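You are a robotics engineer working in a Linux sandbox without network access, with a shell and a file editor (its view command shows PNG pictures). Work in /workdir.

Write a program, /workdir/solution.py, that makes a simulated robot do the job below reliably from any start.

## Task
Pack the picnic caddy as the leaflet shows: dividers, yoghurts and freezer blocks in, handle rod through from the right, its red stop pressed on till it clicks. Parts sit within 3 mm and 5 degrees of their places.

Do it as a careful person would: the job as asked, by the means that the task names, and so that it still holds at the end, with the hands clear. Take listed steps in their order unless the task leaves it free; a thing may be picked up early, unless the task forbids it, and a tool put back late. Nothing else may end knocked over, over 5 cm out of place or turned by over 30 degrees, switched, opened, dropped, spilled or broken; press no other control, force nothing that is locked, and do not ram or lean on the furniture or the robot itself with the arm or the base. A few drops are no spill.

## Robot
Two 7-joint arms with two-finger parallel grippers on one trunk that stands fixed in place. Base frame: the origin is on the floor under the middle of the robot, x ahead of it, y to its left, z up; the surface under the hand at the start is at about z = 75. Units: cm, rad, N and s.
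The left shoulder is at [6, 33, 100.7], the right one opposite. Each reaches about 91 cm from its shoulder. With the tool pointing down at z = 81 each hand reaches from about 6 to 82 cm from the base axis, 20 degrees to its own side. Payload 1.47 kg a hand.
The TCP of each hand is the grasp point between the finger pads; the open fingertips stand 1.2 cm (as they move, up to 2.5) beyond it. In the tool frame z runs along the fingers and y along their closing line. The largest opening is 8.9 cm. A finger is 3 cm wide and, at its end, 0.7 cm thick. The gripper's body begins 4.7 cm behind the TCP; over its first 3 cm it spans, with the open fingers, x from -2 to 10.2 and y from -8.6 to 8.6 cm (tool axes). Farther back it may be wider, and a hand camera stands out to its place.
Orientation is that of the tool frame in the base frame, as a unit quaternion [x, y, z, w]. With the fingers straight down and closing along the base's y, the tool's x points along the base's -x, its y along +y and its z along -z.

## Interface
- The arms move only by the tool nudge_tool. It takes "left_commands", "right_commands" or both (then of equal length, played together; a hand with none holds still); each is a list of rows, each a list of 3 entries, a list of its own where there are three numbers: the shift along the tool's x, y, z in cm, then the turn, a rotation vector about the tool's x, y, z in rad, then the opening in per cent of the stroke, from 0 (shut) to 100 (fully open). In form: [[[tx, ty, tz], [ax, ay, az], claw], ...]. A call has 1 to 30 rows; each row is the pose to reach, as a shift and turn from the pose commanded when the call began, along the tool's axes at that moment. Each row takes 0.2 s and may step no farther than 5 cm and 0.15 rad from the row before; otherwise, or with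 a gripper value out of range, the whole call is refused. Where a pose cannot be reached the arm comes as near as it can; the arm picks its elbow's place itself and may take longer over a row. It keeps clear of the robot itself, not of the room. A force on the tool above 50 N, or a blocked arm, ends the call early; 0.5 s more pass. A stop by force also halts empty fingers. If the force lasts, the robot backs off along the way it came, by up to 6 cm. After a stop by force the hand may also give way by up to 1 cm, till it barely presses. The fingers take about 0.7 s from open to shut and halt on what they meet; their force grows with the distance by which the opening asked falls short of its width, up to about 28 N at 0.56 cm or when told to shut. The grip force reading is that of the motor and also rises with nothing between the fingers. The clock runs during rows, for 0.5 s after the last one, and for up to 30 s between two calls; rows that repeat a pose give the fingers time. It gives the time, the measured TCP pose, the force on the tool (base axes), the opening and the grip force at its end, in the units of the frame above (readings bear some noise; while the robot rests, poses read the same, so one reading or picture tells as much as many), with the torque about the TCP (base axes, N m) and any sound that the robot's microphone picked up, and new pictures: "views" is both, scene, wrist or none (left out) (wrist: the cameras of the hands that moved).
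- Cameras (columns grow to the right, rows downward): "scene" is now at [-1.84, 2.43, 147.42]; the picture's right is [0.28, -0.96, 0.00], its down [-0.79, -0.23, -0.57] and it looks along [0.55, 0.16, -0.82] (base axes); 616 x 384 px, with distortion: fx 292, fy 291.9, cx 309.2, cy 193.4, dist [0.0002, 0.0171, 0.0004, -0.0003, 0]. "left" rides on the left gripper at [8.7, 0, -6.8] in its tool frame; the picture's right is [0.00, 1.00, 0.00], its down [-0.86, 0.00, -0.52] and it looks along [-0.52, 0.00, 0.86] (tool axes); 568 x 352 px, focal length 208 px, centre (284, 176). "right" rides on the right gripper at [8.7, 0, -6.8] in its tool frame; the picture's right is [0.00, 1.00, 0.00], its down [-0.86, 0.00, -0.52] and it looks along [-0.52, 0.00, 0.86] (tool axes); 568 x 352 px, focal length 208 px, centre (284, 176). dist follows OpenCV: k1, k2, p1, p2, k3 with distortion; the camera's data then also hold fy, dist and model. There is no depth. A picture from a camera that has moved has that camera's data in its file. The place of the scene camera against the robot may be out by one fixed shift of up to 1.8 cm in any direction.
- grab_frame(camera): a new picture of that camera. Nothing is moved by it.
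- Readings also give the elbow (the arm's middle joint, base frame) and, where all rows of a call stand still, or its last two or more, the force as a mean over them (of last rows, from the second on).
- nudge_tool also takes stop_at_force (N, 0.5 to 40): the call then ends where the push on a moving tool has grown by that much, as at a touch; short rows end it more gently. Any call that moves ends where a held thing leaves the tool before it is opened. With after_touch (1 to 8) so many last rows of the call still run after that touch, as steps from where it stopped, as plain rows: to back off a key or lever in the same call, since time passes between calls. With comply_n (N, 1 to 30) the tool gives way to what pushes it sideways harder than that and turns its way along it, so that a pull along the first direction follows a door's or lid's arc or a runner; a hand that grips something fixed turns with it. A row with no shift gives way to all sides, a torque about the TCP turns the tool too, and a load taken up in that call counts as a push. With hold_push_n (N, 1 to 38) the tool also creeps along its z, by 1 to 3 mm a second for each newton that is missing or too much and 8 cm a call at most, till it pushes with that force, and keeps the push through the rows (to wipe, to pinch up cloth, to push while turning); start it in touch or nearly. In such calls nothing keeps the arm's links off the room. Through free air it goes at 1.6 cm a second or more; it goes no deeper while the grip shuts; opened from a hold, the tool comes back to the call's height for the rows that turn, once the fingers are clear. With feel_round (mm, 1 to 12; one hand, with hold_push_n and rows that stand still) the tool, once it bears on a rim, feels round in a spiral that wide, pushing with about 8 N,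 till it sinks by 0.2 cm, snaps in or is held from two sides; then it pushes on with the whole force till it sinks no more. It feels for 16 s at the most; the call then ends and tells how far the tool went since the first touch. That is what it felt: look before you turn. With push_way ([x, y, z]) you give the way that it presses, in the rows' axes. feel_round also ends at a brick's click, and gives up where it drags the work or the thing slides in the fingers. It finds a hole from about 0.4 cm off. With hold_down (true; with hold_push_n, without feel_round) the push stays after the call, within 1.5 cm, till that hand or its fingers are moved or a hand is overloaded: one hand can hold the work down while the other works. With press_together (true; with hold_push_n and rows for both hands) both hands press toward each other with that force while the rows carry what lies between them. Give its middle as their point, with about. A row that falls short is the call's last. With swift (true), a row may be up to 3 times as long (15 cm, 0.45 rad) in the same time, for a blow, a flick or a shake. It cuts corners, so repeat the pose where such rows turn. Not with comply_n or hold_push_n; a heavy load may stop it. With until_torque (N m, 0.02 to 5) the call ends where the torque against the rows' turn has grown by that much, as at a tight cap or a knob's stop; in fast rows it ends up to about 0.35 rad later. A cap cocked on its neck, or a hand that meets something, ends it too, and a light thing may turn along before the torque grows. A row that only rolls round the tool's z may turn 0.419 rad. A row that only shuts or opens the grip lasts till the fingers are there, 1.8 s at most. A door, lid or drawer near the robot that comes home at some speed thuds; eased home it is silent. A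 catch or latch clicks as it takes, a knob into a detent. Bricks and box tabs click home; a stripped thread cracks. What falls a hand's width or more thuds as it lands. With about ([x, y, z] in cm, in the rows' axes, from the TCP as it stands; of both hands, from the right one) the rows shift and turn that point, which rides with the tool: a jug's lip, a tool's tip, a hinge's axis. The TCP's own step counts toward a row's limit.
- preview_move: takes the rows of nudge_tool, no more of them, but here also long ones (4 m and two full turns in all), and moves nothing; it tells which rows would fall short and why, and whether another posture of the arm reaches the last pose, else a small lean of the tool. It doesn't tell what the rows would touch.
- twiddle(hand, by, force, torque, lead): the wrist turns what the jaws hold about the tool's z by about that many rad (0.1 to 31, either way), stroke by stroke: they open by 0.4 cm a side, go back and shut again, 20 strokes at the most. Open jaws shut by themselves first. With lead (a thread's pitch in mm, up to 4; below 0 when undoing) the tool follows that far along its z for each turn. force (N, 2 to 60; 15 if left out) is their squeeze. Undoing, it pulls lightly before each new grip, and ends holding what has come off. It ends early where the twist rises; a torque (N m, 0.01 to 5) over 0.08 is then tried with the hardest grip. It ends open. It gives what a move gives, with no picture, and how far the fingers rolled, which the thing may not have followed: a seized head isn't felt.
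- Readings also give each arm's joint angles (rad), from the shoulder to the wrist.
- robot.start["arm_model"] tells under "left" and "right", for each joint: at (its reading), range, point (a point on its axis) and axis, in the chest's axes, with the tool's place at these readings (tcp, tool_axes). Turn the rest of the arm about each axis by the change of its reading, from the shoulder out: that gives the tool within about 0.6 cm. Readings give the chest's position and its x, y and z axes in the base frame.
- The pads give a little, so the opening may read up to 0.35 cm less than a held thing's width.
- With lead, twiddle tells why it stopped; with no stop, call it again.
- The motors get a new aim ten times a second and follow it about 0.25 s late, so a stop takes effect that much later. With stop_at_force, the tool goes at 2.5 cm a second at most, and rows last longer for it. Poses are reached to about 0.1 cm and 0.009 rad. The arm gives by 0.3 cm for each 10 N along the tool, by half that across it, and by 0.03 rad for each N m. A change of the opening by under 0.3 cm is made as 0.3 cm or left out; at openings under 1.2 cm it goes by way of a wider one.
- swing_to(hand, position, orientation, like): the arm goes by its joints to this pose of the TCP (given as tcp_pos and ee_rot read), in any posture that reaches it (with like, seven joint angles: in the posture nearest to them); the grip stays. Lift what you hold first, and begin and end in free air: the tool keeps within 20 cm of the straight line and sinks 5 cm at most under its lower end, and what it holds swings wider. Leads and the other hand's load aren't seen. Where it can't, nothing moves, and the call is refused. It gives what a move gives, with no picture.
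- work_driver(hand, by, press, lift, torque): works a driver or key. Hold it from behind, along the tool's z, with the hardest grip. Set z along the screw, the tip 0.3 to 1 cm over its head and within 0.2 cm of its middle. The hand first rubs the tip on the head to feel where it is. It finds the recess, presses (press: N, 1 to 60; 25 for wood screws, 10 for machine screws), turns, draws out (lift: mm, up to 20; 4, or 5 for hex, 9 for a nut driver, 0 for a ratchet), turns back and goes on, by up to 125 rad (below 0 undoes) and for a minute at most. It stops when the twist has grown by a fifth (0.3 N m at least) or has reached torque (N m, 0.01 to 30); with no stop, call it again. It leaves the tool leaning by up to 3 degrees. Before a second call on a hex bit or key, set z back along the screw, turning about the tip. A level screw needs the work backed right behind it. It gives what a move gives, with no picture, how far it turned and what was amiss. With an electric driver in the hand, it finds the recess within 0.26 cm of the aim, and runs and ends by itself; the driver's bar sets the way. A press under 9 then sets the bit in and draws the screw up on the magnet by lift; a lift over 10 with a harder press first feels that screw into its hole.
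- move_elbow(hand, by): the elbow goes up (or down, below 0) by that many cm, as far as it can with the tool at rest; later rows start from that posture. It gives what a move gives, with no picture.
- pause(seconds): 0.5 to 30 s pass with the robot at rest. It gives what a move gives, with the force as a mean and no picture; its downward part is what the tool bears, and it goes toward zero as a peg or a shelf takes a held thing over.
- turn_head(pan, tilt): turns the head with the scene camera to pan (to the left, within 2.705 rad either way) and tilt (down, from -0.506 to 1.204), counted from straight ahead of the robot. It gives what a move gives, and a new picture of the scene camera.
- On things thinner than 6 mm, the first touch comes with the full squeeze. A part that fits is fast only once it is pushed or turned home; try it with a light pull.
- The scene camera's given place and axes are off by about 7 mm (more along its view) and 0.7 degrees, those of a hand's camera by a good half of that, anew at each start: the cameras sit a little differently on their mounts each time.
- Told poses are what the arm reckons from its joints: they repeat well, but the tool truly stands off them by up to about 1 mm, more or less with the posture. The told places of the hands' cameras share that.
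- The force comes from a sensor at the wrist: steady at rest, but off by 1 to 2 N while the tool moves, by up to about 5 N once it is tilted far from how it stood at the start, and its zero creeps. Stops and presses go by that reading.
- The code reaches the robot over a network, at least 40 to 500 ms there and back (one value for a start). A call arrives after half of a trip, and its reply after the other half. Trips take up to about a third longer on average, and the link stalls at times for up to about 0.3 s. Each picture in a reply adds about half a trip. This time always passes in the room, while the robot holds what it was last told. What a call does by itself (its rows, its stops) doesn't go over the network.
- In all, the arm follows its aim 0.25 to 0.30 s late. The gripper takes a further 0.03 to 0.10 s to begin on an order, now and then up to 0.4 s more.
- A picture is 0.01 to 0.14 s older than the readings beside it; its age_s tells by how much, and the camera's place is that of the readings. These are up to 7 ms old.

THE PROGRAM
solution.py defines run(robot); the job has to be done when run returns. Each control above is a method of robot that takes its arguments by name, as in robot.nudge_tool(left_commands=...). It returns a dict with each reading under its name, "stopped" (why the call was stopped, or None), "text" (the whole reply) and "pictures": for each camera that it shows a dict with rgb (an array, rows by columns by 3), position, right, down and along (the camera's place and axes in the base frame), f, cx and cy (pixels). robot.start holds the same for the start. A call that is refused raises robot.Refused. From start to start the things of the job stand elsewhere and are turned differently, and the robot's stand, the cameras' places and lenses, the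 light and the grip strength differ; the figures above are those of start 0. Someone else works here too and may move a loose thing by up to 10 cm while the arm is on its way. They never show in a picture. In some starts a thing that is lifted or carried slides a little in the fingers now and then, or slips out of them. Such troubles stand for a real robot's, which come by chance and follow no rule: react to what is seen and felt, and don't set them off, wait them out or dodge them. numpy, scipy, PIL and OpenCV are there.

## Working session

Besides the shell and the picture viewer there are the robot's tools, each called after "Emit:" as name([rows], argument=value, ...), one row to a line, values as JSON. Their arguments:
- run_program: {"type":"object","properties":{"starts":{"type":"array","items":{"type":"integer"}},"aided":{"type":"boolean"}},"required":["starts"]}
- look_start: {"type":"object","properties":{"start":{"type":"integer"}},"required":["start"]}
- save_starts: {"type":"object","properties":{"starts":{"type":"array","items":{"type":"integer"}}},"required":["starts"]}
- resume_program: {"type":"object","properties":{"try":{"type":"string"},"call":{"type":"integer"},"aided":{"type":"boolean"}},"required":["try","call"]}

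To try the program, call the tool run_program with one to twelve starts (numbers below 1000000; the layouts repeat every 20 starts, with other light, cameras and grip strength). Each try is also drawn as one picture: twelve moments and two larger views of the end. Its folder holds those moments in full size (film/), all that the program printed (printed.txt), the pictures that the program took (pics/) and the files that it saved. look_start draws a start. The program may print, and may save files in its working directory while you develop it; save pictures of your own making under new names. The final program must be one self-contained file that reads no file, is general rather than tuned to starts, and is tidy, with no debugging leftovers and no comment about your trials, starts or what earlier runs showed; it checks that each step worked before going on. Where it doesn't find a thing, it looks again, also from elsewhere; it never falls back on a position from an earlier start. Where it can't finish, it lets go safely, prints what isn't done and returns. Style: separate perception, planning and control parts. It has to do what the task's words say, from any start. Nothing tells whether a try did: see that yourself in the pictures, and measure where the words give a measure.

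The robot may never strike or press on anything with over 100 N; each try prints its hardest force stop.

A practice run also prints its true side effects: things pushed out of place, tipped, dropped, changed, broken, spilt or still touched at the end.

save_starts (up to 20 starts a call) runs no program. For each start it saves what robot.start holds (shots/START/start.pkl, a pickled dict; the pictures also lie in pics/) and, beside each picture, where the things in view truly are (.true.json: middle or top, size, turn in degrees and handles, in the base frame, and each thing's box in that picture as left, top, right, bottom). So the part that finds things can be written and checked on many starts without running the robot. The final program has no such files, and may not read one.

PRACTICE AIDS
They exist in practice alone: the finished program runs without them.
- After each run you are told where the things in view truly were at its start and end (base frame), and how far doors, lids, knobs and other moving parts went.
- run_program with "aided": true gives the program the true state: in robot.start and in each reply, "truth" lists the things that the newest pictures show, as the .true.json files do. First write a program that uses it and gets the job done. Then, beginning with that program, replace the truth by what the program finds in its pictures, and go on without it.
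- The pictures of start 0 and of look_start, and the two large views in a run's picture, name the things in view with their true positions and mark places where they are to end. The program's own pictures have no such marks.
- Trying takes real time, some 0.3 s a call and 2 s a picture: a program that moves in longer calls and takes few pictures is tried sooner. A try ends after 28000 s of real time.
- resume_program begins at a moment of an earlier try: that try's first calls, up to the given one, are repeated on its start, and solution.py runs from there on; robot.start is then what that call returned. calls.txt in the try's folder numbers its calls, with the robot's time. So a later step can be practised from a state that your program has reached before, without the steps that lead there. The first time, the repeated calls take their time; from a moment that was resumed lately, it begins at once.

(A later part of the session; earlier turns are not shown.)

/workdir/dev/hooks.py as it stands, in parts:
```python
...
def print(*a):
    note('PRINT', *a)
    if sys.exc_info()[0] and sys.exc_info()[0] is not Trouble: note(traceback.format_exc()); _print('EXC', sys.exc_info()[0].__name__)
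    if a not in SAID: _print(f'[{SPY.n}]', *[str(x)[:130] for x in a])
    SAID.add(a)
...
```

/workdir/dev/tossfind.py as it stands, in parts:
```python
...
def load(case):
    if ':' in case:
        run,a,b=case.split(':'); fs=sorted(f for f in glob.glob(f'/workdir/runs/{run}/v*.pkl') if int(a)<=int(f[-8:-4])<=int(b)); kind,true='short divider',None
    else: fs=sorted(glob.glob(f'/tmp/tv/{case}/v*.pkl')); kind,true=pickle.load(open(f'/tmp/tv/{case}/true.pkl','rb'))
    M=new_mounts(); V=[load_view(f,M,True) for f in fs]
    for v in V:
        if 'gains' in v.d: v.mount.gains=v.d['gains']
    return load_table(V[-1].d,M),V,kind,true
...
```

```bash
cd /workdir && cat src/d_table.py
```

```text
# ======================================================================================
# Perception: the state of the table
# ======================================================================================

REACHABLE = ((22, -70), (72, 70))
TABLE_FRONT = 13
HELD = spreads(0.15, 0.1, 0.15, 0.6, 1.5, 0.6)
SEATED = spreads(0.04, 0.04, 0.02, 0.2, 0.2, 0.3)
THREADED = spreads(0.6, 0.04, 0.02, 0.2, 0.2, 0.2)


def label_score(views, frame, bodies):
    """How much the front wall of a caddy at this pose looks like the label; 0.2 where it isn't seen."""
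    points = apply(frame, box(np.linspace(-3.5, 3.5, 8), (-CADDY_HALF_WIDTH - 0.1,), np.linspace(2.3, 3.8, 4)))
    total, weight = 0.2 * 0.05, 0.05
    for view in views:
        pixels, inside = view.project(points)
        toward = view.camera[:3, 3] - points
        area = np.maximum(0, unit(toward) @ -frame[:3, 1] - 0.15) * 30 ** 2 / (toward ** 2).sum(1)
        area *= inside & ~hidden(view, points, bodies)
        total += np.mean(area * sample(view.likeness('label'), pixels[None])[0])
        weight += np.mean(area)
    return total / weight


def aim_roughly(view, bodies):
    """Turn a camera on its mount till known bodies fall on their colours."""
    slides = np.stack(np.meshgrid(*[np.arange(-24, 25)] * 2), -1).reshape(-1, 1, 2)
    pixels = {body: view.project(apply(body.at(), filling(body.shape, 100)))[0] for body in bodies}
    scores = sum(sample(view.likeness(body.kind), pixels[body] + slides).mean(1) for body in bodies)
    across, down = slides[scores.argmax(), 0] / view.focal
    view.mount.error = view.mount.error @ pose(matrix=rotation((down, -across, 0)))


def misfit(kind, frame, place):
    """How far a pose is off a part's place, in units of the 3 mm and 5 degrees that are allowed."""
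    offset = inverse(place) @ frame
    angle = angle_between(offset[:3, 2], Z)
    if 'divider' in kind or kind == 'freezer block':
        angle = np.hypot(angle, wrap(yaw_of(offset), 180 if 'divider' in kind else 90))
    return float(max(np.linalg.norm(offset[:3, 3]) / 0.3, angle / 5))


def slide(body, before):
    """How far either end of a body lies from where it was with another pose."""
    ends = [body.shape.low * Z, body.shape.high * Z]
    return float(np.abs(apply(before, ends) - apply(body.pose, ends)).max())


def in_grooves(kind, frame):
    """The place of a divider that stands so near to it that it has to be in those grooves; else None."""
    return next((place for other, place in DIVIDERS
                 if other == kind and misfit(kind, frame, place) < 3 and abs(frame[2, 3] - place[2, 3]) < 0.3), None)


def play(body):
    """How far a body may be from where it is thought to be."""
    if body.carrier in HANDS:
        return HELD
    if body.carrier and body.kind == 'rod' and misfit('rod', body.pose, ROD_HOME) < 4:
        return THREADED
    return SEATED if body.carrier and in_grooves(body.kind, body.pose) is not None else RESTING


class Table:
    """What the pictures have shown of the two trays, the caddy and the parts."""

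    def __init__(self):
        self.mounts = {hand: Mount(spreads(0.4, 0.4, 0.5, 0.6, 0.6, 0.6)) for hand in HANDS}
        self.mounts['scene'] = Mount(spreads(1.2, 1.2, 1.2, 0.8, 0.8, 0.8))
        self.trays, self.caddy, self.parts = [], None, []
        self.known, self.clues, self.failed_poses = False, [], []

    @property
    def bodies(self):
        return [*self.trays, *filter(None, [self.caddy]), *self.parts]

    @property
    def frame(self):
        """On the table midway between the trays, with x toward the right one and y to the back."""
        left, right = (tray.pose[:3, 3] for tray in self.trays)
        return flat(*(left + right)[:2] / 2, TABLE_TOP, heading(right - left))

    @property
    def half_gap(self):
        return gap(*(tray.pose for tray in self.trays))[0] / 2 - SHAPES['tray'].high[0]

    def area(self, beyond, front, back):
        """Corners of the area that reaches so far beyond the trays' inner edges, and around their middles."""
        half = self.half_gap + beyond
        corners = apply(self.frame, box((-half, half), (-front, back), (0,)))[:, :2]
        return corners.min(0), corners.max(0)

    def obstacles(self, *apart_from):
        """The resting bodies, and the room kept for the leaflet and whatever else stands at the back."""
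        fixtures = [Body('backdrop', self.frame), Body('clips', self.trays[0].pose)]
        return [body for body in self.bodies if body not in apart_from and not holder(body)] + fixtures

    def of_kind(self, kind):
        return [part for part in self.parts if part.kind == kind]

    def missing(self):
        return [kind for kind, count in COUNTS.items() if len(self.of_kind(kind)) < count]

    def packed(self):
        return [part for part in self.parts if part.carrier is self.caddy]

    def held_by(self, hand):
        return next((body for body in self.bodies if body.carrier == hand), None)

    def seated(self, kind, place, limit):
        """The part of a kind that sits at a place in the caddy, within a limit of misfit."""
        return next((part for part in self.of_kind(kind)
                     if part.carrier is self.caddy and misfit(kind, part.pose, place) < limit), None)

    def spare(self, kind):
        """The parts of a kind that are neither held nor in one of their places."""
        placed = [self.seated(kind, place, 1 if 'divider' in kind else 4) for other, place in PLACES if other == kind]
        return [part for part in self.of_kind(kind) if part not in placed and not holder(part)]

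    def rest(self, part, frame):
        """Note that a body rests at a pose in the base frame; in the caddy it moves with that."""
        if part is self.caddy:
            part.pose, part.carrier = flat(*frame[:2, 3], TABLE_TOP, yaw_of(frame)), None
            return
        local = inverse(self.caddy.pose) @ frame
        reach = CADDY_HALF_LENGTH + ROD_END * (local[2, 3] > 12)
        inside = (np.abs(local[:2, 3]) < [reach, CADDY_HALF_WIDTH]).all()
        place = in_grooves(part.kind, local)
        part.pose, part.carrier = (local if place is None else place, self.caddy) if inside else (frame, None)

    def forget(self, part, tools):
        self.parts.remove(part)
        self.clues.append(part.at(tools)[:3, 3])

    def sketch(self, views):
        """Roughly place the trays, and the caddy between them."""
        frames = [frame for _, frame in candidates(Evidence('tray', views, []), REACHABLE, 6)]
        frames = frames[:1] + [frame for frame in frames if gap(frame, frames[0])[0] > 40][:1]
        if len(frames) < 2:
            raise Trouble('the two trays were not found')
        self.trays = [Body('tray', pose(frame[:3, 3], frame @ turn(Z, 180 * (frame[1, 0] > 0))))
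                      for frame in sorted(frames, key=lambda frame: -frame[1, 3])]
        self.caddy = Body('caddy', self.spot_caddy(views))

    def spot_caddy(self, views):
        others = [part for part in self.parts if part.carrier is not self.caddy]
        found = candidates(Evidence('caddy', views, others), self.area(0, 8, 17), 1)
        if not found:
            raise Trouble('the caddy was not found')
        return found[0][1]

    def calibrate(self, views, scene):
        """From views all round: find everything, and with it how each camera sits on its mount."""
        mounts = [self.mounts[hand] for hand in HANDS]
        self.parts = []
        self.sketch(views + [scene])
        fit(views, {body: RESTING for body in self.bodies}, [], mounts, (12, 8, 6, 4, 3, 2))
        for _ in range(2):
            self.add_missing(views)
            fit(views, {body: RESTING if stands(body.pose) else PROPPED for body in [self.caddy, *self.parts]},
                self.trays, mounts, (4, 3, 2, 1.5))
        if self.caddy.support < LEAST_SUPPORT:
            raise Trouble('the caddy was not seen clearly')
        aim_roughly(scene, self.bodies)
        fit([scene], {body: SEATED for body in self.bodies}, [], [scene.mount], (5, 4, 3, 2, 2))
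        self.read_label(views + [scene])
        self.known = True

    def read_label(self, views):
        """Tell the empty caddy's front from its back."""
        self.caddy.pose = max((self.caddy.pose, self.caddy.pose @ turn(Z, 180)),
                              key=lambda frame: label_score(views, frame, self.bodies))

    def add_packed(self, views):
        """Find missing parts that are in their places in the caddy."""
        for kind, place in PLACES:
            if kind in self.missing() and not self.seated(kind, place, 4):
                part = best_fit(kind, self.caddy.pose @ place, views, self.bodies, RESTING)
                there = misfit(kind, inverse(self.caddy.pose) @ part.pose, place) < 4
                enough = SURE_SUPPORT if 'divider' in kind else CLEAR_SUPPORT
                if there and part.shown and part.support > enough and near_by(views, part):
                    self.parts.append(part)
                    self.rest(part, self.squared(part))

    def add_missing(self, views, fallen=False):
        """Find parts that are missing: those that rest in the usual way, and if asked those that have fallen."""
        for kind in self.missing():
            for part in self.find(kind, views, COUNTS[kind] - len(self.of_kind(kind)), fallen):
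                self.parts.append(part)
                self.rest(part, self.squared(part))

    def find(self, kind, views, count, fallen):
        """Up to count further parts of a kind; fallen ones compete, unless the others are plain to see."""
        def seeds(number, area, *manner):
            found = candidates(evidence, area, number + 3, *manner)
            return [(score, grounded(frame, known)) for score, frame in found if self.in_the_open(frame)][:number]

        def fitted(frames, spread):
            bodies = [best_fit(kind, frame, views, known, spread) for frame in frames]
            return [body for body in bodies if near_by(views, body) and self.bears(body)]

        known = self.bodies
        evidence = Evidence(kind, views, known)
        parts = fitted([frame for _, frame in seeds(count + 3, self.area(37, TABLE_FRONT, 17))], RESTING)
        if fallen and sum(part.support > SURE_SUPPORT for part in choose(evidence, parts, known, count, PLAIN)) < count:
            if 'divider' in kind:  # it may lie in the caddy and lend that its colour
                evidence = Evidence(kind, views, known, 0.6)
            frames = best_of([seed for (area, floor), tipped in product(self.floors(), (False, True))
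                              for seed in seeds(count + 1, area, tipped, floor)], count + 3)
            slanted = best_of([leaning(evidence, frame) for frame in frames], count + 1)
            parts += fitted(frames[:count + 1] + slanted, PROPPED)
        return choose(evidence, parts, known, count, LIKELY)

    def floors(self):
        """The areas on which a fallen part may lie, with their heights: the table, the caddy's walls and its load."""
        corners = apply(self.caddy.pose, self.caddy.shape.skeleton)[:, :2]
        return ([(self.area(37, TABLE_FRONT, 19), TABLE_TOP)]
                + [((corners.min(0), corners.max(0)), TABLE_TOP + level) for level in (5.1, 10.1)])

    def in_the_open(self, frame):
        """Whether a pose is over the table, and clear of what stands at the back."""
        spot = (inverse(self.frame) @ frame)[:3, 3]
        return spot[1] > -TABLE_FRONT and SHAPES['backdrop'].depth(spot[None])[0] > 0

    def bears(self, body):
        """Whether a body would be in the open, on the table or on something else rather than in the air."""
        points = apply(body.pose, body.shape.skeleton)
        gaps = [other.shape.depth(apply(inverse(other.at()), points)).min() for other in self.obstacles()]
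        return self.in_the_open(body.pose) and min(points[:, 2].min() - TABLE_TOP, *gaps) < 0.9

    def squared(self, part):
        """A part's pose with a set spin: for a standing yoghurt or block nearest to the trays', for the rod x down."""
        if part.kind == 'rod':
            return spun(part.pose, -Z)
        if part.kind not in dict(ITEMS) or not stands(part.pose):
            return part.pose
        off = yaw_of(part.pose) - yaw_of(self.trays[1].pose)
        return part.pose @ turn(Z, wrap(off, 90) - off if part.kind == 'freezer block' else -off)

    def confirm(self, views, *bodies):
        """Follow bodies that are about where they were thought to be; gives those that aren't.

        One that seems to have moved has to be seen more clearly.
        """
        free = {body: play(body) for body in bodies}
        if self.caddy in bodies:
            free = {**dict.fromkeys(self.packed(), SEATED), **free}
        before = {body: body.pose for body in free}
        fit(views, free, self.bodies, reaches=(4, 3, 2, 1.5))
        for body in bodies:
            boxed_in = body.carrier is self.caddy and body.kind != 'rod'
            enough = CLEAR_SUPPORT if boxed_in else AMPLE_SUPPORT
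            if body.shown and body.support < enough and free[body] is not SEATED:
                others = [other for other in self.bodies if other is not body]
                try_around(views, body, before[body], others, play(body), 0.1)
        astray = [body for body in bodies
                  if body.support < (CLEAR_SUPPORT if gap(before[body], body.pose)[0] > 1 else LEAST_SUPPORT)]
        for body in set(bodies) - set(astray):
            body.doubts = 0
        for body in free:
            if body in astray or free[body] is SEATED:
                body.pose = before[body]
        return astray

    def track(self, views, *bodies):
        astray = self.confirm(views, *bodies)
        for body in astray:
            body.doubts += 1
        if astray:
            raise Trouble(f'the {astray[0].kind} is not where it was')

    def review(self, views, from_above=False):
        """Check all that the views show: follow the caddy wherever it went, forget parts that are gone.

        Items in their compartments are judged only from above, unless they are in doubt.
        """
        if self.confirm(views, self.caddy) and self.caddy.shown:
            frame = self.spot_caddy(views)
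            self.caddy.pose = min((frame, frame @ turn(Z, 180)), key=lambda option: gap(option, self.caddy.pose)[1])
            self.confirm(views, self.caddy)
        for part in [part for part in self.parts if part.doubts and not part.carrier]:
            self.forget(part, None)
        settled = [] if from_above else [self.seated(kind, place, 4) for kind, place in ITEMS]
        resting = [part for part in self.parts if not holder(part) and near_by(views, part)
                   and (part.doubts or play(part) is not SEATED and part not in settled)]
        for part in self.confirm(views, *resting):
            if part.shown:
                self.forget(part, None)
```

```bash
cd /workdir && python - <<'EOF'
from PIL import Image, ImageDraw
names=['055','276','396','511','542','605','679','722','738']
ims=[]
for n in names:
    im=Image.open(f'runs/067_start1064/pics/{n}_scene.png').convert('RGB').crop((160,100,460,270)).resize((600,340),Image.LANCZOS)
    ImageDraw.Draw(im).text((4,4),n,fill=(255,255,0)); ims.append(im)
W=Image.new('RGB',(1800,1020))
for i,im in enumerate(ims): W.paste(im,(600*(i%3),340*(i//3)))
W.save('/tmp/m1064.png')
EOF
```

```text
(no output)
```

View /tmp/m1064.png

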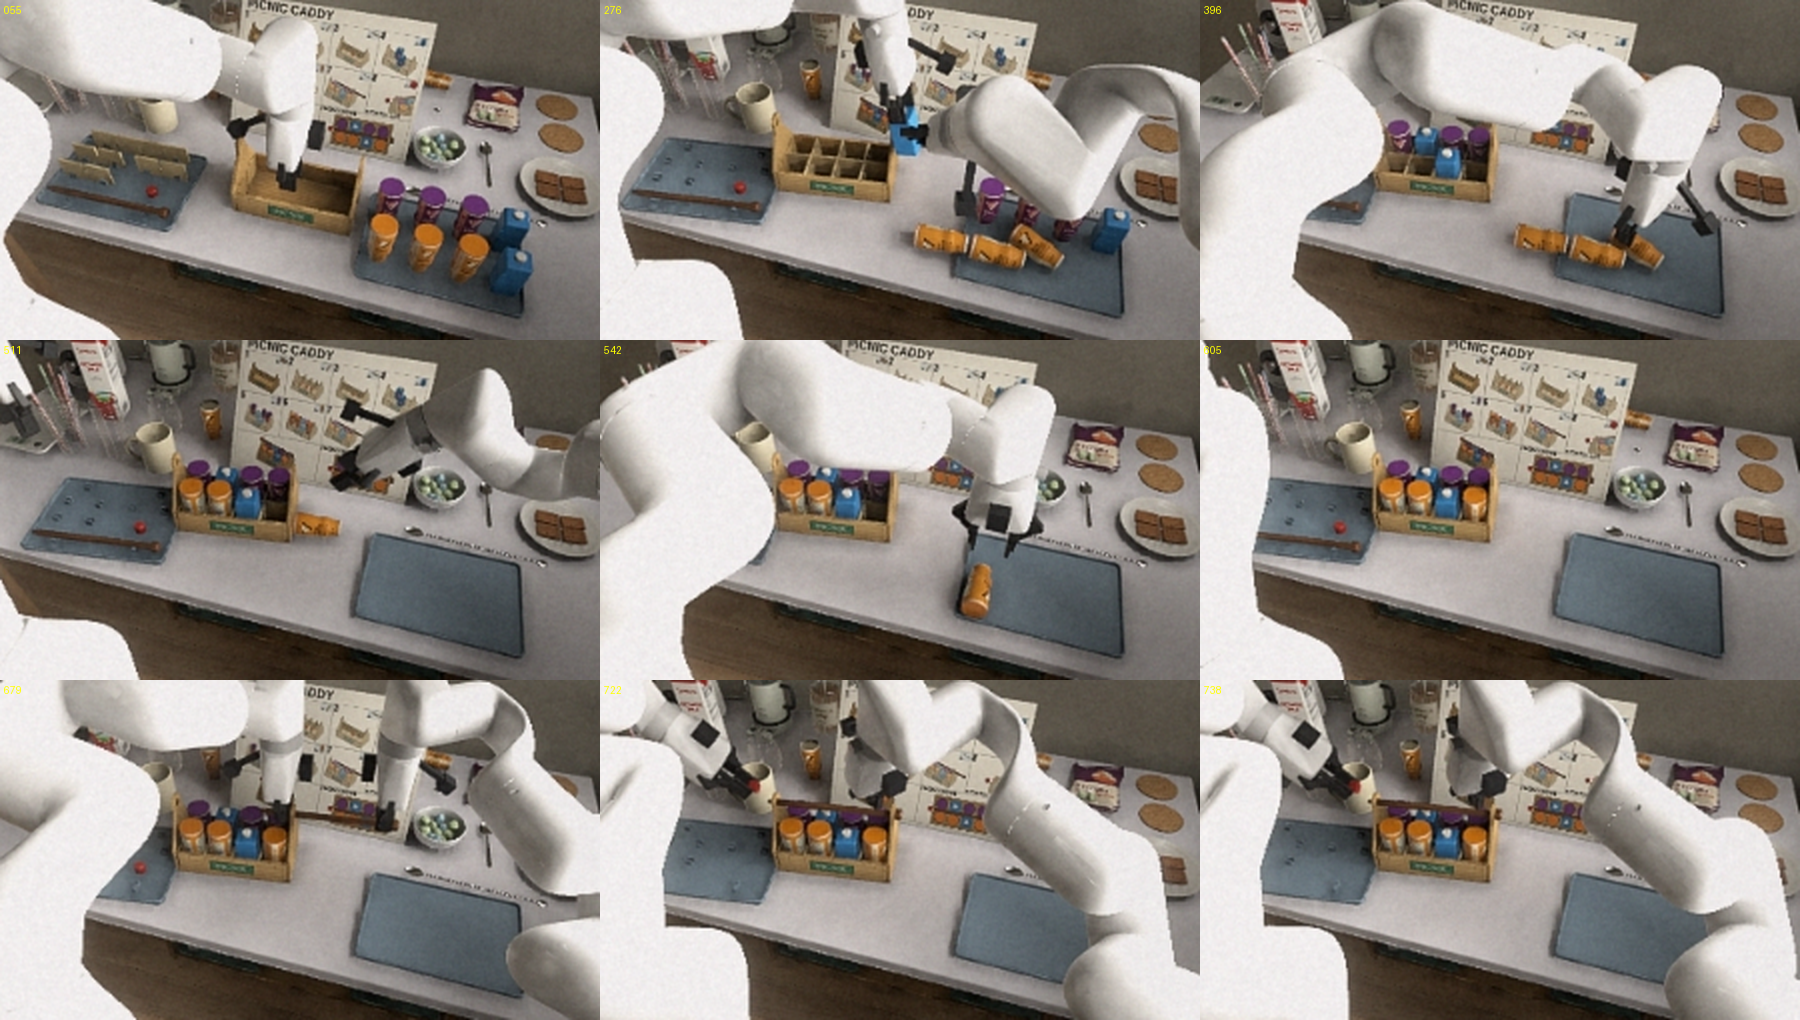

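```bash
cd /workdir && ls runs/067_start1064/pics | grep png | awk -F_ '$1>=215 && $1<=282' | tr '\n' ' '; echo; sed -n 215,280p runs/067_start1064/calls.txt | tr '\n' ';'; cat runs/067_start1064/pics/276_scene.json; python - <<'EOF'
from PIL import Image, ImageDraw
import glob,os,json
fs=[f for f in sorted(glob.glob('runs/067_start1064/pics/*.png')) if 225<=int(os.path.basename(f)[:3])<=279][-12:]
W=Image.new('RGB',(568*3,352*4))
for i,f in enumerate(fs):
    im=Image.open(f).convert('RGB').resize((568,352)); ImageDraw.Draw(im).text((4,4),os.path.basename(f),fill=(255,255,0)); W.paste(im,(568*(i%3),352*(i//3)))
    j=f[:-4]+'.json'
    if os.path.exists(j): print(os.path.basename(f), json.load(open(j)).get('position'))
W.save('/tmp/m1064b.png')
EOF
```

```text
221_left.png 222_right.png 224_left.png 225_right.png 227_left.png 228_right.png 230_left.png 231_right.png 233_left.png 234_right.png 239_left.png 240_right.png 242_left.png 243_right.png 245_left.png 246_right.png 252_left.png 253_right.png 262_left.png 270_left.png 273_left.png 274_right.png 276_scene.png 277_left.png 278_right.png 281_left.png 
215 349.6 s grab_frame;216 350.9 s nudge_tool;217 353.9 s nudge_tool;218 359.9 s nudge_tool;219 361.1 s nudge_tool;220 363.1 s nudge_tool;221 363.2 s grab_frame;222 363.3 s grab_frame;223 368.0 s nudge_tool;224 369.2 s move_elbow;225 372.4 s nudge_tool;226 373.8 s nudge_tool;227 375.2 s nudge_tool;228 379.0 s nudge_tool;229 382.4 s nudge_tool;230 382.5 s grab_frame;231 383.6 s nudge_tool;232 386.6 s nudge_tool;233 387.9 s nudge_tool;234 389.5 s nudge_tool;235 394.0 s nudge_tool;236 397.0 s nudge_tool;237 397.0 s grab_frame;238 402.3 s nudge_tool;239 405.1 s nudge_tool;240 405.2 s grab_frame;241 405.3 s grab_frame;242 408.2 s nudge_tool;243 408.3 s grab_frame;244 408.4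 s grab_frame;245 408.5 s grab_frame;246 414.2 s nudge_tool;247 417.1 s nudge_tool;248 417.2 s grab_frame;249 418.4 s nudge_tool;250 423.2 s nudge_tool;251 426.2 s nudge_tool;252 427.4 s nudge_tool;253 428.9 s nudge_tool;254 429.0 s grab_frame;255 433.6 s nudge_tool;256 436.4 s nudge_tool;257 437.6 s nudge_tool;258 442.5 s nudge_tool;259 442.5 s grab_frame;260 443.7 s nudge_tool;261 446.9 s nudge_tool;262 448.6 s nudge_tool;263 450.2 s nudge_tool;264 455.3 s nudge_tool;265 455.4 s grab_frame;266 456.6 s nudge_tool;267 461.4 s nudge_tool;268 464.4 s nudge_tool;269 465.4 s nudge_tool;270 467.6 s nudge_tool;271 467.7 s grab_frame;272 471.0 s nudge_tool;273 474.4 s nudge_tool;274 474.5 s grab_frame;275 475.5 s nudge_tool;276 477.9 s nudge_tool;277 479.6 s nudge_tool;278 481.2 s nudge_tool;279 485.7 s nudge_tool;280 485.8 s grab_frame;{"position": [-1.01, 2.57, 148.42], "right": [0.2695, -0.963, 0.0], "down": [-0.7242, -0.2027, -0.6591], "along": [0.6347, 0.1777, -0.752], "f": 230.6, "cx": 309.2, "cy": 193.4, "fy": 230.5, "dist": [0.0002, 0.0171, 0.0004, -0.0003, 0], "model": "radial", "age_s": 0.021}243_right.png [44.56, -8.62, 100.06]
245_left.png [59.19, 22.87, 91.57]
246_right.png [44.56, -8.63, 100.06]
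252_left.png [59.17, 22.96, 91.68]
253_right.png [44.56, -8.62, 100.06]
262_left.png [49.78, -28.3, 97.79]
270_left.png [62.05, 13.08, 103.54]
273_left.png [62.04, 13.1, 103.51]
274_right.png [39.55, 5.53, 102.7]
276_scene.png [-1.01, 2.57, 148.42]
277_left.png [62.04, 13.16, 106.17]
278_right.png [39.55, 5.52, 102.71]
```

View /tmp/m1064b.png

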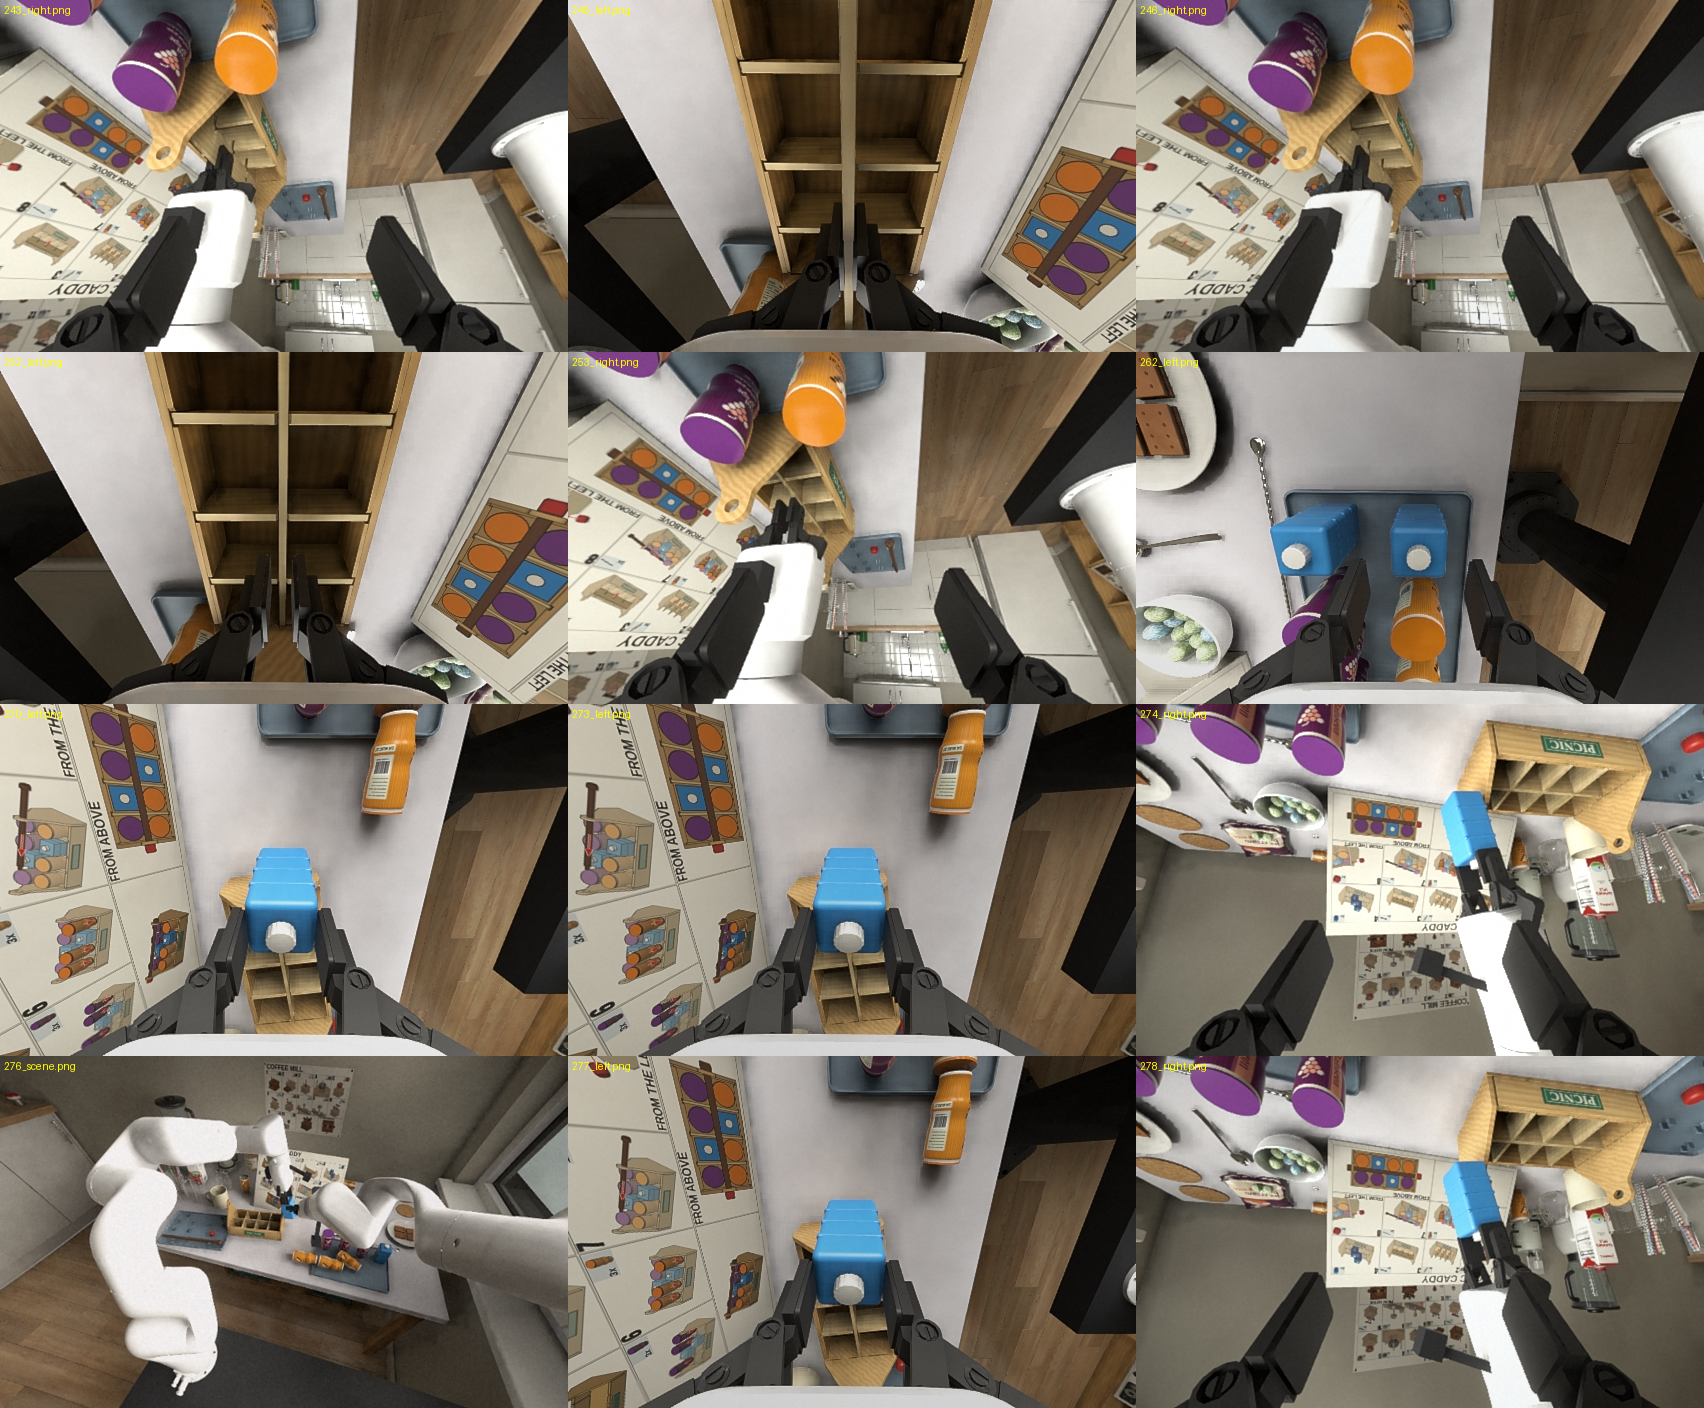

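```bash
cd /workdir && cat dev/mock.py; cat dev/hooks.py; ls dev; cat runs/067_start1064/pics/262_left.json; echo; cat runs/067_start1064/pics/270_left.json; ls shots | tr '\n' ' '
```

```text
# kinematic mock with perfect perception: checks planning, crowding, reach and clearances
exec(open('/workdir/dev/lib1.py').read())
import traceback
class Mock:
    class Refused(Exception): pass
    def __init__(s, start):
        s.start = dict(pickle.load(open(f'/workdir/shots/{start}/start.pkl', 'rb'))); s.st = s.start; s.n = 0; s.width = {}; s.worst = {}; s.step = ''
    def low(s, key, v):
        if v < s.worst.get(key, (9e9,))[0]: s.worst[key] = (round(v, 2), s.step)
    def nudge_tool(s, **kw):
        s.n += 1; st = dict(s.st); P = s.job.pilot; T = s.job.table
        for h in HANDS:
            rows = kw.get(h + '_commands')
            if not rows: continue
            assert len(rows) <= 30
            o = P.tools[h]; last = np.eye(4)
            for t, r, c in rows:
                f = pose(t, rotation(r)); d, a = gap(last, f); last = f
                assert d <= 5.001 and a <= 8.6, ('row', d, a)
                s.low('gap', gap_between(limbs(h, o @ f, P.openings[h]), P.limbs(OTHER[h]))); s.low('-strain', -strain(h, o @ f))
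                if s.check and np.linalg.norm((o @ f - P.tools[OTHER[h]])[:3, 3]) < 25: s.low('hands', separation(gripper_shape(round(P.openings[h], 1)), gripper_shape(round(P.openings[OTHER[h]], 1)), inverse(P.tools[OTHER[h]]) @ o @ f, 1.5))
                if s.check: s.low('room', clearance(gripper_shape(round(P.openings[h], 1)), o @ f, [b for b in T.obstacles() if b is not s.target and b is not s.released and not (b.kind in ('rod', 'stop') and b.carrier)]))
            f = o @ last; _, e, roll = posture(h, f); w = c / 100 * FULL_OPENING
            if w > s.width.get(h, 0): s.width[h] = 0
            st.update({h + '_tcp_pos': f[:3, 3], h + '_ee_rot': Rotation.from_matrix(f[:3, :3]).as_quat(), h + '_elbow': e, h + '_opening': max(w, s.width.get(h, 0)), h + '_joint angles': [0] * 6 + [np.radians(roll)]})
        st['stopped'] = None; s.st = st
        if len(kw) == 2 and 'left_commands' in kw and 'right_commands' in kw: s.press = getattr(s, 'press', 0) + 1; st['heard'] = 'snap' if s.press == 9 else None
        return st
    def move_elbow(s, hand, by): s.st = dict(s.st, **{hand + '_elbow': posture(hand, s.job.pilot.tools[hand])[1]}); return s.st
Pilot.look = lambda s, *c: []
Table.confirm = lambda s, v, *b: []
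Table.review = lambda s, v, **k: None
Table.sketch = lambda s, v: None
Table.calibrate = lambda s, *v: setattr(s, 'known', True)
Table.read_label = lambda s, v: None
_close = Pilot.close_on
def close_on(s, way, out): s.robot.target = way.part; s.robot.closing = way; s.robot.grips.append(f'{way.part.kind[0]}{way.hand[0].upper()}' + (f'/{angle_between(way.grip[:3, 2], -Z):.0f}' if way.part.kind in dict(ITEMS) and way.grip[2, 2] > -.99 else '') + f'*{(inverse(s.table.frame) @ way.part.at(s.tools))[1, 3]:.0f}' * (floor_under(way.part.at(s.tools), s.table.trays) == 75)); _close(s, way, out); s.robot.closing = None
Pilot.close_on = close_on
_grip = Pilot.grip
def grip(s, hand, opening):
    if s.robot.closing: s.robot.width[hand] = width(s.robot.closing.part.kind, s.robot.closing.grip)
    return _grip(s, hand, opening)
Pilot.grip = grip
_let = Pilot.let_go
def let_go(s, part, *a): s.robot.released = part; _let(s, part, *a)
Pilot.let_go = let_go
def feel(s, hand, goal, force, step=0.15):
    short = {(4, 0.12): 1.0, (5, 0.17): 0.4, (6, 0.12): 1.4, (2.5, 0.1): 0.8}.get((force, step), 0)
    if short: goal = moved(goal, short * unit((s.tools[hand] - goal)[:3, 3]))
    s.follow(hand, line(s.tools[hand], goal, max(step, 0.5))); return bool(short)
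Pilot.feel = feel
_att = Job.attempt
def attempt(s, name, step): s.pilot.robot.step = name; return _att(s, name, step)
Job.attempt = attempt
def make(start, check=True):
    R = Mock(start); R.check = check; R.grips = []; R.target = R.closing = R.released = None; J = R.job = Job(R); T = J.table; B = true_bodies(start)
    T.trays = B[:2]; T.caddy = [b for b in B if b.kind == 'caddy'][0]; T.parts = [b for b in B[2:] if b.kind != 'caddy']
    for p in T.parts: p.pose = T.squared(p)
    return R, J, T
if __name__ == '__main__':
    for start in map(int, sys.argv[1:]):
        R, J, T = make(start); t0 = time.time()
        try: undone = J.do()
        except Exception: undone = traceback.format_exc()[-250:]
        print(start, 'calls', R.n, undone[:1] if isinstance(undone, list) else undone, *[f'{k} {v[0]:.2f} {v[1][-6:]},' for k, v in R.worst.items()], round(time.time() - t0), *R.grips, flush=True)


# ---- development hooks ----
import pickle, time, traceback, json, sys
np.set_printoptions(precision=2, suppress=True, linewidth=200)
KINDS = {'picnic caddy': 'caddy', 'short divider': 'short divider', 'long divider': 'long divider', 'freezer block': 'freezer block',
         'grape yoghurt': 'grape yoghurt', 'orange yoghurt': 'orange yoghurt', 'handle rod': 'rod', 'red end stop': 'stop'}
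_print = print
def note(*a):
    with open('notes.txt', 'a') as f: _print(SPY.n, round(SPY.clock), *a, file=f)
def print(*a):
    note('PRINT', *a)
    if sys.exc_info()[0] and sys.exc_info()[0] is not Trouble: note(traceback.format_exc()); _print('EXC', sys.exc_info()[0].__name__)
    if a not in SAID: _print(f'[{SPY.n}]', *[str(x)[:130] for x in a])
    SAID.add(a)
SAID = set()
class Spy:
    def __init__(s, robot): s.r = robot; s.start = robot.start; s.Refused = robot.Refused; s.n = 0; s.truth = robot.start.get('truth'); s.clock = 0
    def __getattr__(s, name):
        def call(**kw):
            s.n += 1
            r = getattr(s.r, name)(**kw)
            if r.get('truth'): s.truth = r['truth']
            s.clock = r.get('clock', s.clock)
            if 'left_elbow' in r:
                with open('log.txt', 'a') as f: _print(s.n, name, r['clock'], {k: v for k, v in kw.items() if 'commands' not in k}, *[(h[0].upper(), len(kw.get(h + '_commands', [])), r[h + '_tcp_pos'], r[h + '_elbow'], r[h + '_joint angles'][:3], r[h + '_joint angles'][6], r[h + '_opening'], r[h + '_wrist_force']) for h in HANDS if h + '_commands' in kw or kw.get('hand') == h], 'STOP' if r['stopped'] else '', file=f)
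            for ln in r.get('text', '').splitlines():
                if not ln.startswith(('clock', 'left_', 'right_', 'chest', 'head', 'left joints', 'right joints')) and 'as much as was asked' not in ln and name not in ('grab_frame', 'move_elbow'): note('   !', name, ln[:300], '| heard:', r.get('heard'))
            return r
        return call
SPY = None
_view = Pilot.view
def view(self, camera, pictures):
    v = _view(self, camera, pictures); v.n = SPY.n; v.truth = SPY.truth
    d = dict(cam=camera, rgb=cv2.imencode('.png', v.rgb)[1], told=v.told, focal=v.focal, centre=v.centre, tools=v.tools, openings=self.openings, elbows=self.elbows, truth=SPY.truth, error=v.mount.error, gains=v.mount.gains,
             bodies=[(b.kind, b.at(v.tools), holder(b), b.carrier is self.table.caddy) for b in self.table.bodies], clock=SPY.clock)
    pickle.dump(d, open('v%04d.pkl' % v.n, 'wb'))
    return v
Pilot.view = view
_fit = fit
def fit(views, free, *a, **k):
    tr = _fit(views, free, *a, **k)
    for v in views: v.traces = [(t.place()[1], t.linearise()[0], t.strength) for t in tr if t.view is v]
    return tr
def overlay(views):
    for v in views:
        s = 2
        im = cv2.resize(v.rgb[..., ::-1], None, fx=s, fy=s, interpolation=cv2.INTER_CUBIC).copy()
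        for t in getattr(v, 'traces', []):
            for p, e, st in zip(*t):
                c = (0, 0, 0) if st < .15 else (0, 255, 0) if abs(e) < .5 else (0, 255, 255) if abs(e) < 1 else (0, 0, 255)
                cv2.circle(im, tuple(np.round(((p + .5) * s - .5) * 8).astype(int)), 6, c, -1, cv2.LINE_AA, 3)
        cv2.imwrite('o%04d.jpg' % v.n, im if v.name == 'scene' else im[::-1, ::-1], [1, 85])
def true_error(b, views):
    T = [t for v in views for t in v.truth or [] if any(n in t['name'] and k == b.kind for n, k in KINDS.items())]
    if not T: return ''
    p = b.at(views[-1].tools)[:3, 3] + 7.85 * Z * (b.kind == 'caddy')
    t = min(T, key=lambda t: np.linalg.norm(p - t['centre']))
    return f"err{(p - t['centre']).round(2)} tilt {t['tilt']}"
_confirm = Table.confirm
def confirm(self, views, *bodies):
    before = [b.pose for b in bodies]
    out = _confirm(self, views, *bodies)
    for v in views:
        tr = [t for t in (Trace(v, b, [o for o in self.bodies if o is not b]) for b in bodies) if len(t.points) > 3]
        for t in tr: t.measure(1.5)
        v.traces = [(t.place()[1], t.linearise()[0], t.strength) for t in tr]
    overlay(views)
    note('  see', '+'.join(v.name[0] for v in views), *[f"| {b.kind}{'@' + b.carrier[0] if b.carrier in HANDS else ''} s{b.support:.2f}{'' if b.shown else '?'} d{gap(p, b.pose)[0]:.2f}/{gap(p, b.pose)[1]:.1f} {true_error(b, views)}" for p, b in zip(before, bodies)])
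    return out
Table.confirm = confirm
def wrap_method(cls, name, after=None, before=None):
    f = getattr(cls, name)
    def g(self, *a, **k):
        if before: before(self, *a, **k)
        r = f(self, *a, **k)
        if after: after(self, r, *a, **k)
        return r
    setattr(cls, name, g)
wrap_method(Job, 'attempt', before=lambda s, name, step: note('STEP', name))
wrap_method(Pilot, 'unwind', before=lambda s, h: note('UNWIND', h, s.state[h + '_joint angles']), after=lambda s, r, h: note('  unwound', s.state[h + '_joint angles']))
wrap_method(Job, 'recover', before=lambda s: note('RECOVER'))
wrap_method(Table, 'calibrate', after=lambda s, r, views, scene: (overlay(views + [scene]), note('calibrated', s.missing(), 'caddy', s.caddy.pose[:2, 3], round(yaw_of(s.caddy.pose)), *[f'| {b.kind[:6]} {true_error(b, [scene])}' for b in s.bodies[2:]])))
wrap_method(Table, 'forget', before=lambda s, p, tools: note('FORGET', p.kind, p.at(tools)[:3, 3]))
wrap_method(Table, 'rest', after=lambda s, r, p, f: note('  rest', p.kind, 'in caddy' if p.carrier else '', p.pose[:3, 3], p.pose[:3, 2], round(p.support, 2)) if s.caddy.support and SPY.n > 40 else 0)
wrap_method(Pilot, 'close_on', after=lambda s, r, w, o: note('  grip', w.hand, w.part.kind, 'asked', round(s.asked[w.hand], 2), 'got', s.openings[w.hand], s.state[w.hand + '_grip_force']))
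wrap_method(Pilot, 'feel', after=lambda s, r, hand, goal, force, step=0: note('  feel', hand, force, r, 'short', (s.tools[hand] - goal)[:3, 3], s.force(hand)))
wrap_method(Pilot, 'advance_both', after=lambda s, r, way: note('  both', round(way, 2), s.force('left'), s.force('right'), s.tools['left'][:3, 3], s.tools['right'][:3, 3], s.clicked))
_set_down = Pilot.set_down
def set_down(s, part, frame):
    held, hand = part.pose, part.carrier
    _set_down(s, part, frame)
    foot = part.shape.low * Z; tool = s.tools[hand]; R = tool[:3, :3].T
    note('  foot', part.kind[:2], hand[0], *(R @ (apply(tool @ held, foot) - apply(frame, foot))).round(3)[:2], 'tcp', *(R @ (tool - frame @ inverse(held))[:3, 3]).round(3)[:2])
Pilot.set_down = set_down
def noted(fn):
    def g(table, parts, *a):
        t0 = time.time(); c, w = fn(table, parts, *a)
        note('  plan', parts[0].kind, round(c, 2), *([w.hand, w.part.at()[:3, 3], 'tool z', (w.part.at() @ w.grip)[:3, 2], 'grip', w.grip[:3, 3], 'yaw', round(lean_and_yaw(w.part.at() @ w.grip)[1]), 'open', round(w.opening, 2)] if w else []), f'{time.time() - t0:.1f}s')
        return c, w
    return g
plan_fetch, plan_lift = noted(plan_fetch), noted(plan_lift)
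_plan_handover = plan_handover
def plan_handover(*a):
    t0 = time.time(); r = _plan_handover(*a); note('  handover', round(r[0], 2), r[1][:3, 2], r[2][:3, 3], r[2][:3, 2], f'{time.time() - t0:.1f}s'); return r
_plan_nudge = plan_nudge
def plan_nudge(table, part):
    t0 = time.time(); r = _plan_nudge(table, part); note('  drawing', part.kind, round(r[0], 2), *([r[1][0], r[1][1][:3, 3], r[1][2], r[1][3]] if r[1] else []), f'{time.time() - t0:.1f}s'); return r
_mark_score = mark_score
def mark_score(views, body, known):
    r = _mark_score(views, body, known)
    if body.kind == 'stop' and body.support > 0.55: note('  hollow', round(r, 3), body.pose[:3, 3], body.pose[:3, 2], round(merit(body), 2))
    return r
_plan_turn = plan_turn
def plan_turn(table, goal, lift):
    r = _plan_turn(table, goal, lift); note('  turn', round(r[0], 2), r[1].hand, r[1].grip[:3, 3], 'to', goal[:2, 3]); return r
_run = run
def run(robot):
    global SPY
    SPY = Spy(robot)
    try: _run(SPY)
    except Exception: note(traceback.format_exc()); _print('CRASH', traceback.format_exc()[-200:])
    _print('calls', SPY.n, 'clock', round(SPY.clock))
_start_stop, _feel = Job.start_stop, Pilot.feel
def start_stop(s, stop):
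    def feel(p, hand, goal, *a):
        r = _feel(p, hand, goal, *a)
        note('  span', round((p.tools['right'] - stop.at(p.tools))[:3, 3] @ s.table.caddy.pose[:3, 0] - PAD_HALF_WIDTH - (ROD_HOME[0, 3] + ROD_END - STOP_HOME[0, 3]), 2), p.located(stop)[:3, 3], p.force('right'))
        return r
    Pilot.feel = feel
    try: _start_stop(s, stop)
    finally: Pilot.feel = _feel
Job.start_stop = start_stop
allmock.sh
any.cfg
ba.py
batch.sh
build.py
c1.py
c10.py
c2.py
c3.py
c4.py
c5.py
c6.py
c7.py
c8.py
c9.py
camstats.pkl
cfg.py
crop.py
drop.py
drop2.py
drops.py
ed.py
err_src.py
feat.pkl
final_err.py
from.cfg
he_left14.npy
he_right14.npy
hooks.py
jumps.py
k1.py
k10.py
k11.py
k12.py
k13.py
k14.py
k15.py
k16.py
k17.py
k2.py
k20.py
k21.py
k22.py
k23.py
k24.py
k25.py
k26.py
k3.py
k4.py
k5.py
k6.py
k7.py
k8.py
k9.py
lib0.py
lib1.py
m1.py
m10.py
m11.py
m12.py
m14.pkl
m2.py
m3.py
m4.py
m5.py
m6.py
m7.py
m8.py
m9.py
marks.py
meas.py
measure.py
mock.py
mont.py
moved.py
p1.py
p2.py
p3.py
p4.py
place_err.py
prof.py
q1.py
r1.py
r2.py
r3.py
reach.py
reach2.py
rect.py
s1.py
sim.py
sn.sh
survey.py
t1.py
t2.py
t3.py
t4.py
t5.py
t_any.py
t_far.py
t_from.py
t_peek.py
t_slip.py
t_truth.py
t_unwind.py
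toss.py
tossfind.py
tossplan.py
tossviews.py
truth.cfg
views.py
w1.py
who_moved.py
{"position": [49.78, -28.3, 97.79], "right": [-1.0, 0.0011, -0.0056], "down": [-0.0008, 0.9451, 0.3268], "along": [0.0056, 0.3268, -0.9451], "f": 208.4, "cx": 284.0, "cy": 176.0, "age_s": 0.053}
{"position": [62.05, 13.08, 103.54], "right": [-1.0, 0.0065, 0.0021], "down": [0.0068, 0.9432, 0.3323], "along": [0.0002, 0.3323, -0.9432], "f": 208.4, "cx": 284.0, "cy": 176.0, "age_s": 0.021}0 1 10 11 12 13 14 15 16 17 18 19 2 200 201 202 203 204 205 206 207 208 209 210 211 212 213 214 215 216 217 218 219 220 221 222 223 224 225 226 227 228 229 230 231 232 233 234 235 236 237 238 239 240 241 242 243 244 245 246 247 248 249 250 251 252 253 254 255 256 257 258 259 260 261 262 263 264 265 266 267 268 269 270 271 272 273 274 275 276 277 278 279 280 281 282 283 284 285 286 287 288 289 290 291 292 293 294 295 296 297 298 299 3 4 5 6 7 8 9 
```

Emit:
save_starts(starts=[1064])

```text
shots/1064: start.pkl, pics/000_scene.true.json, pics/000_right.true.json, pics/000_left.true.json
```

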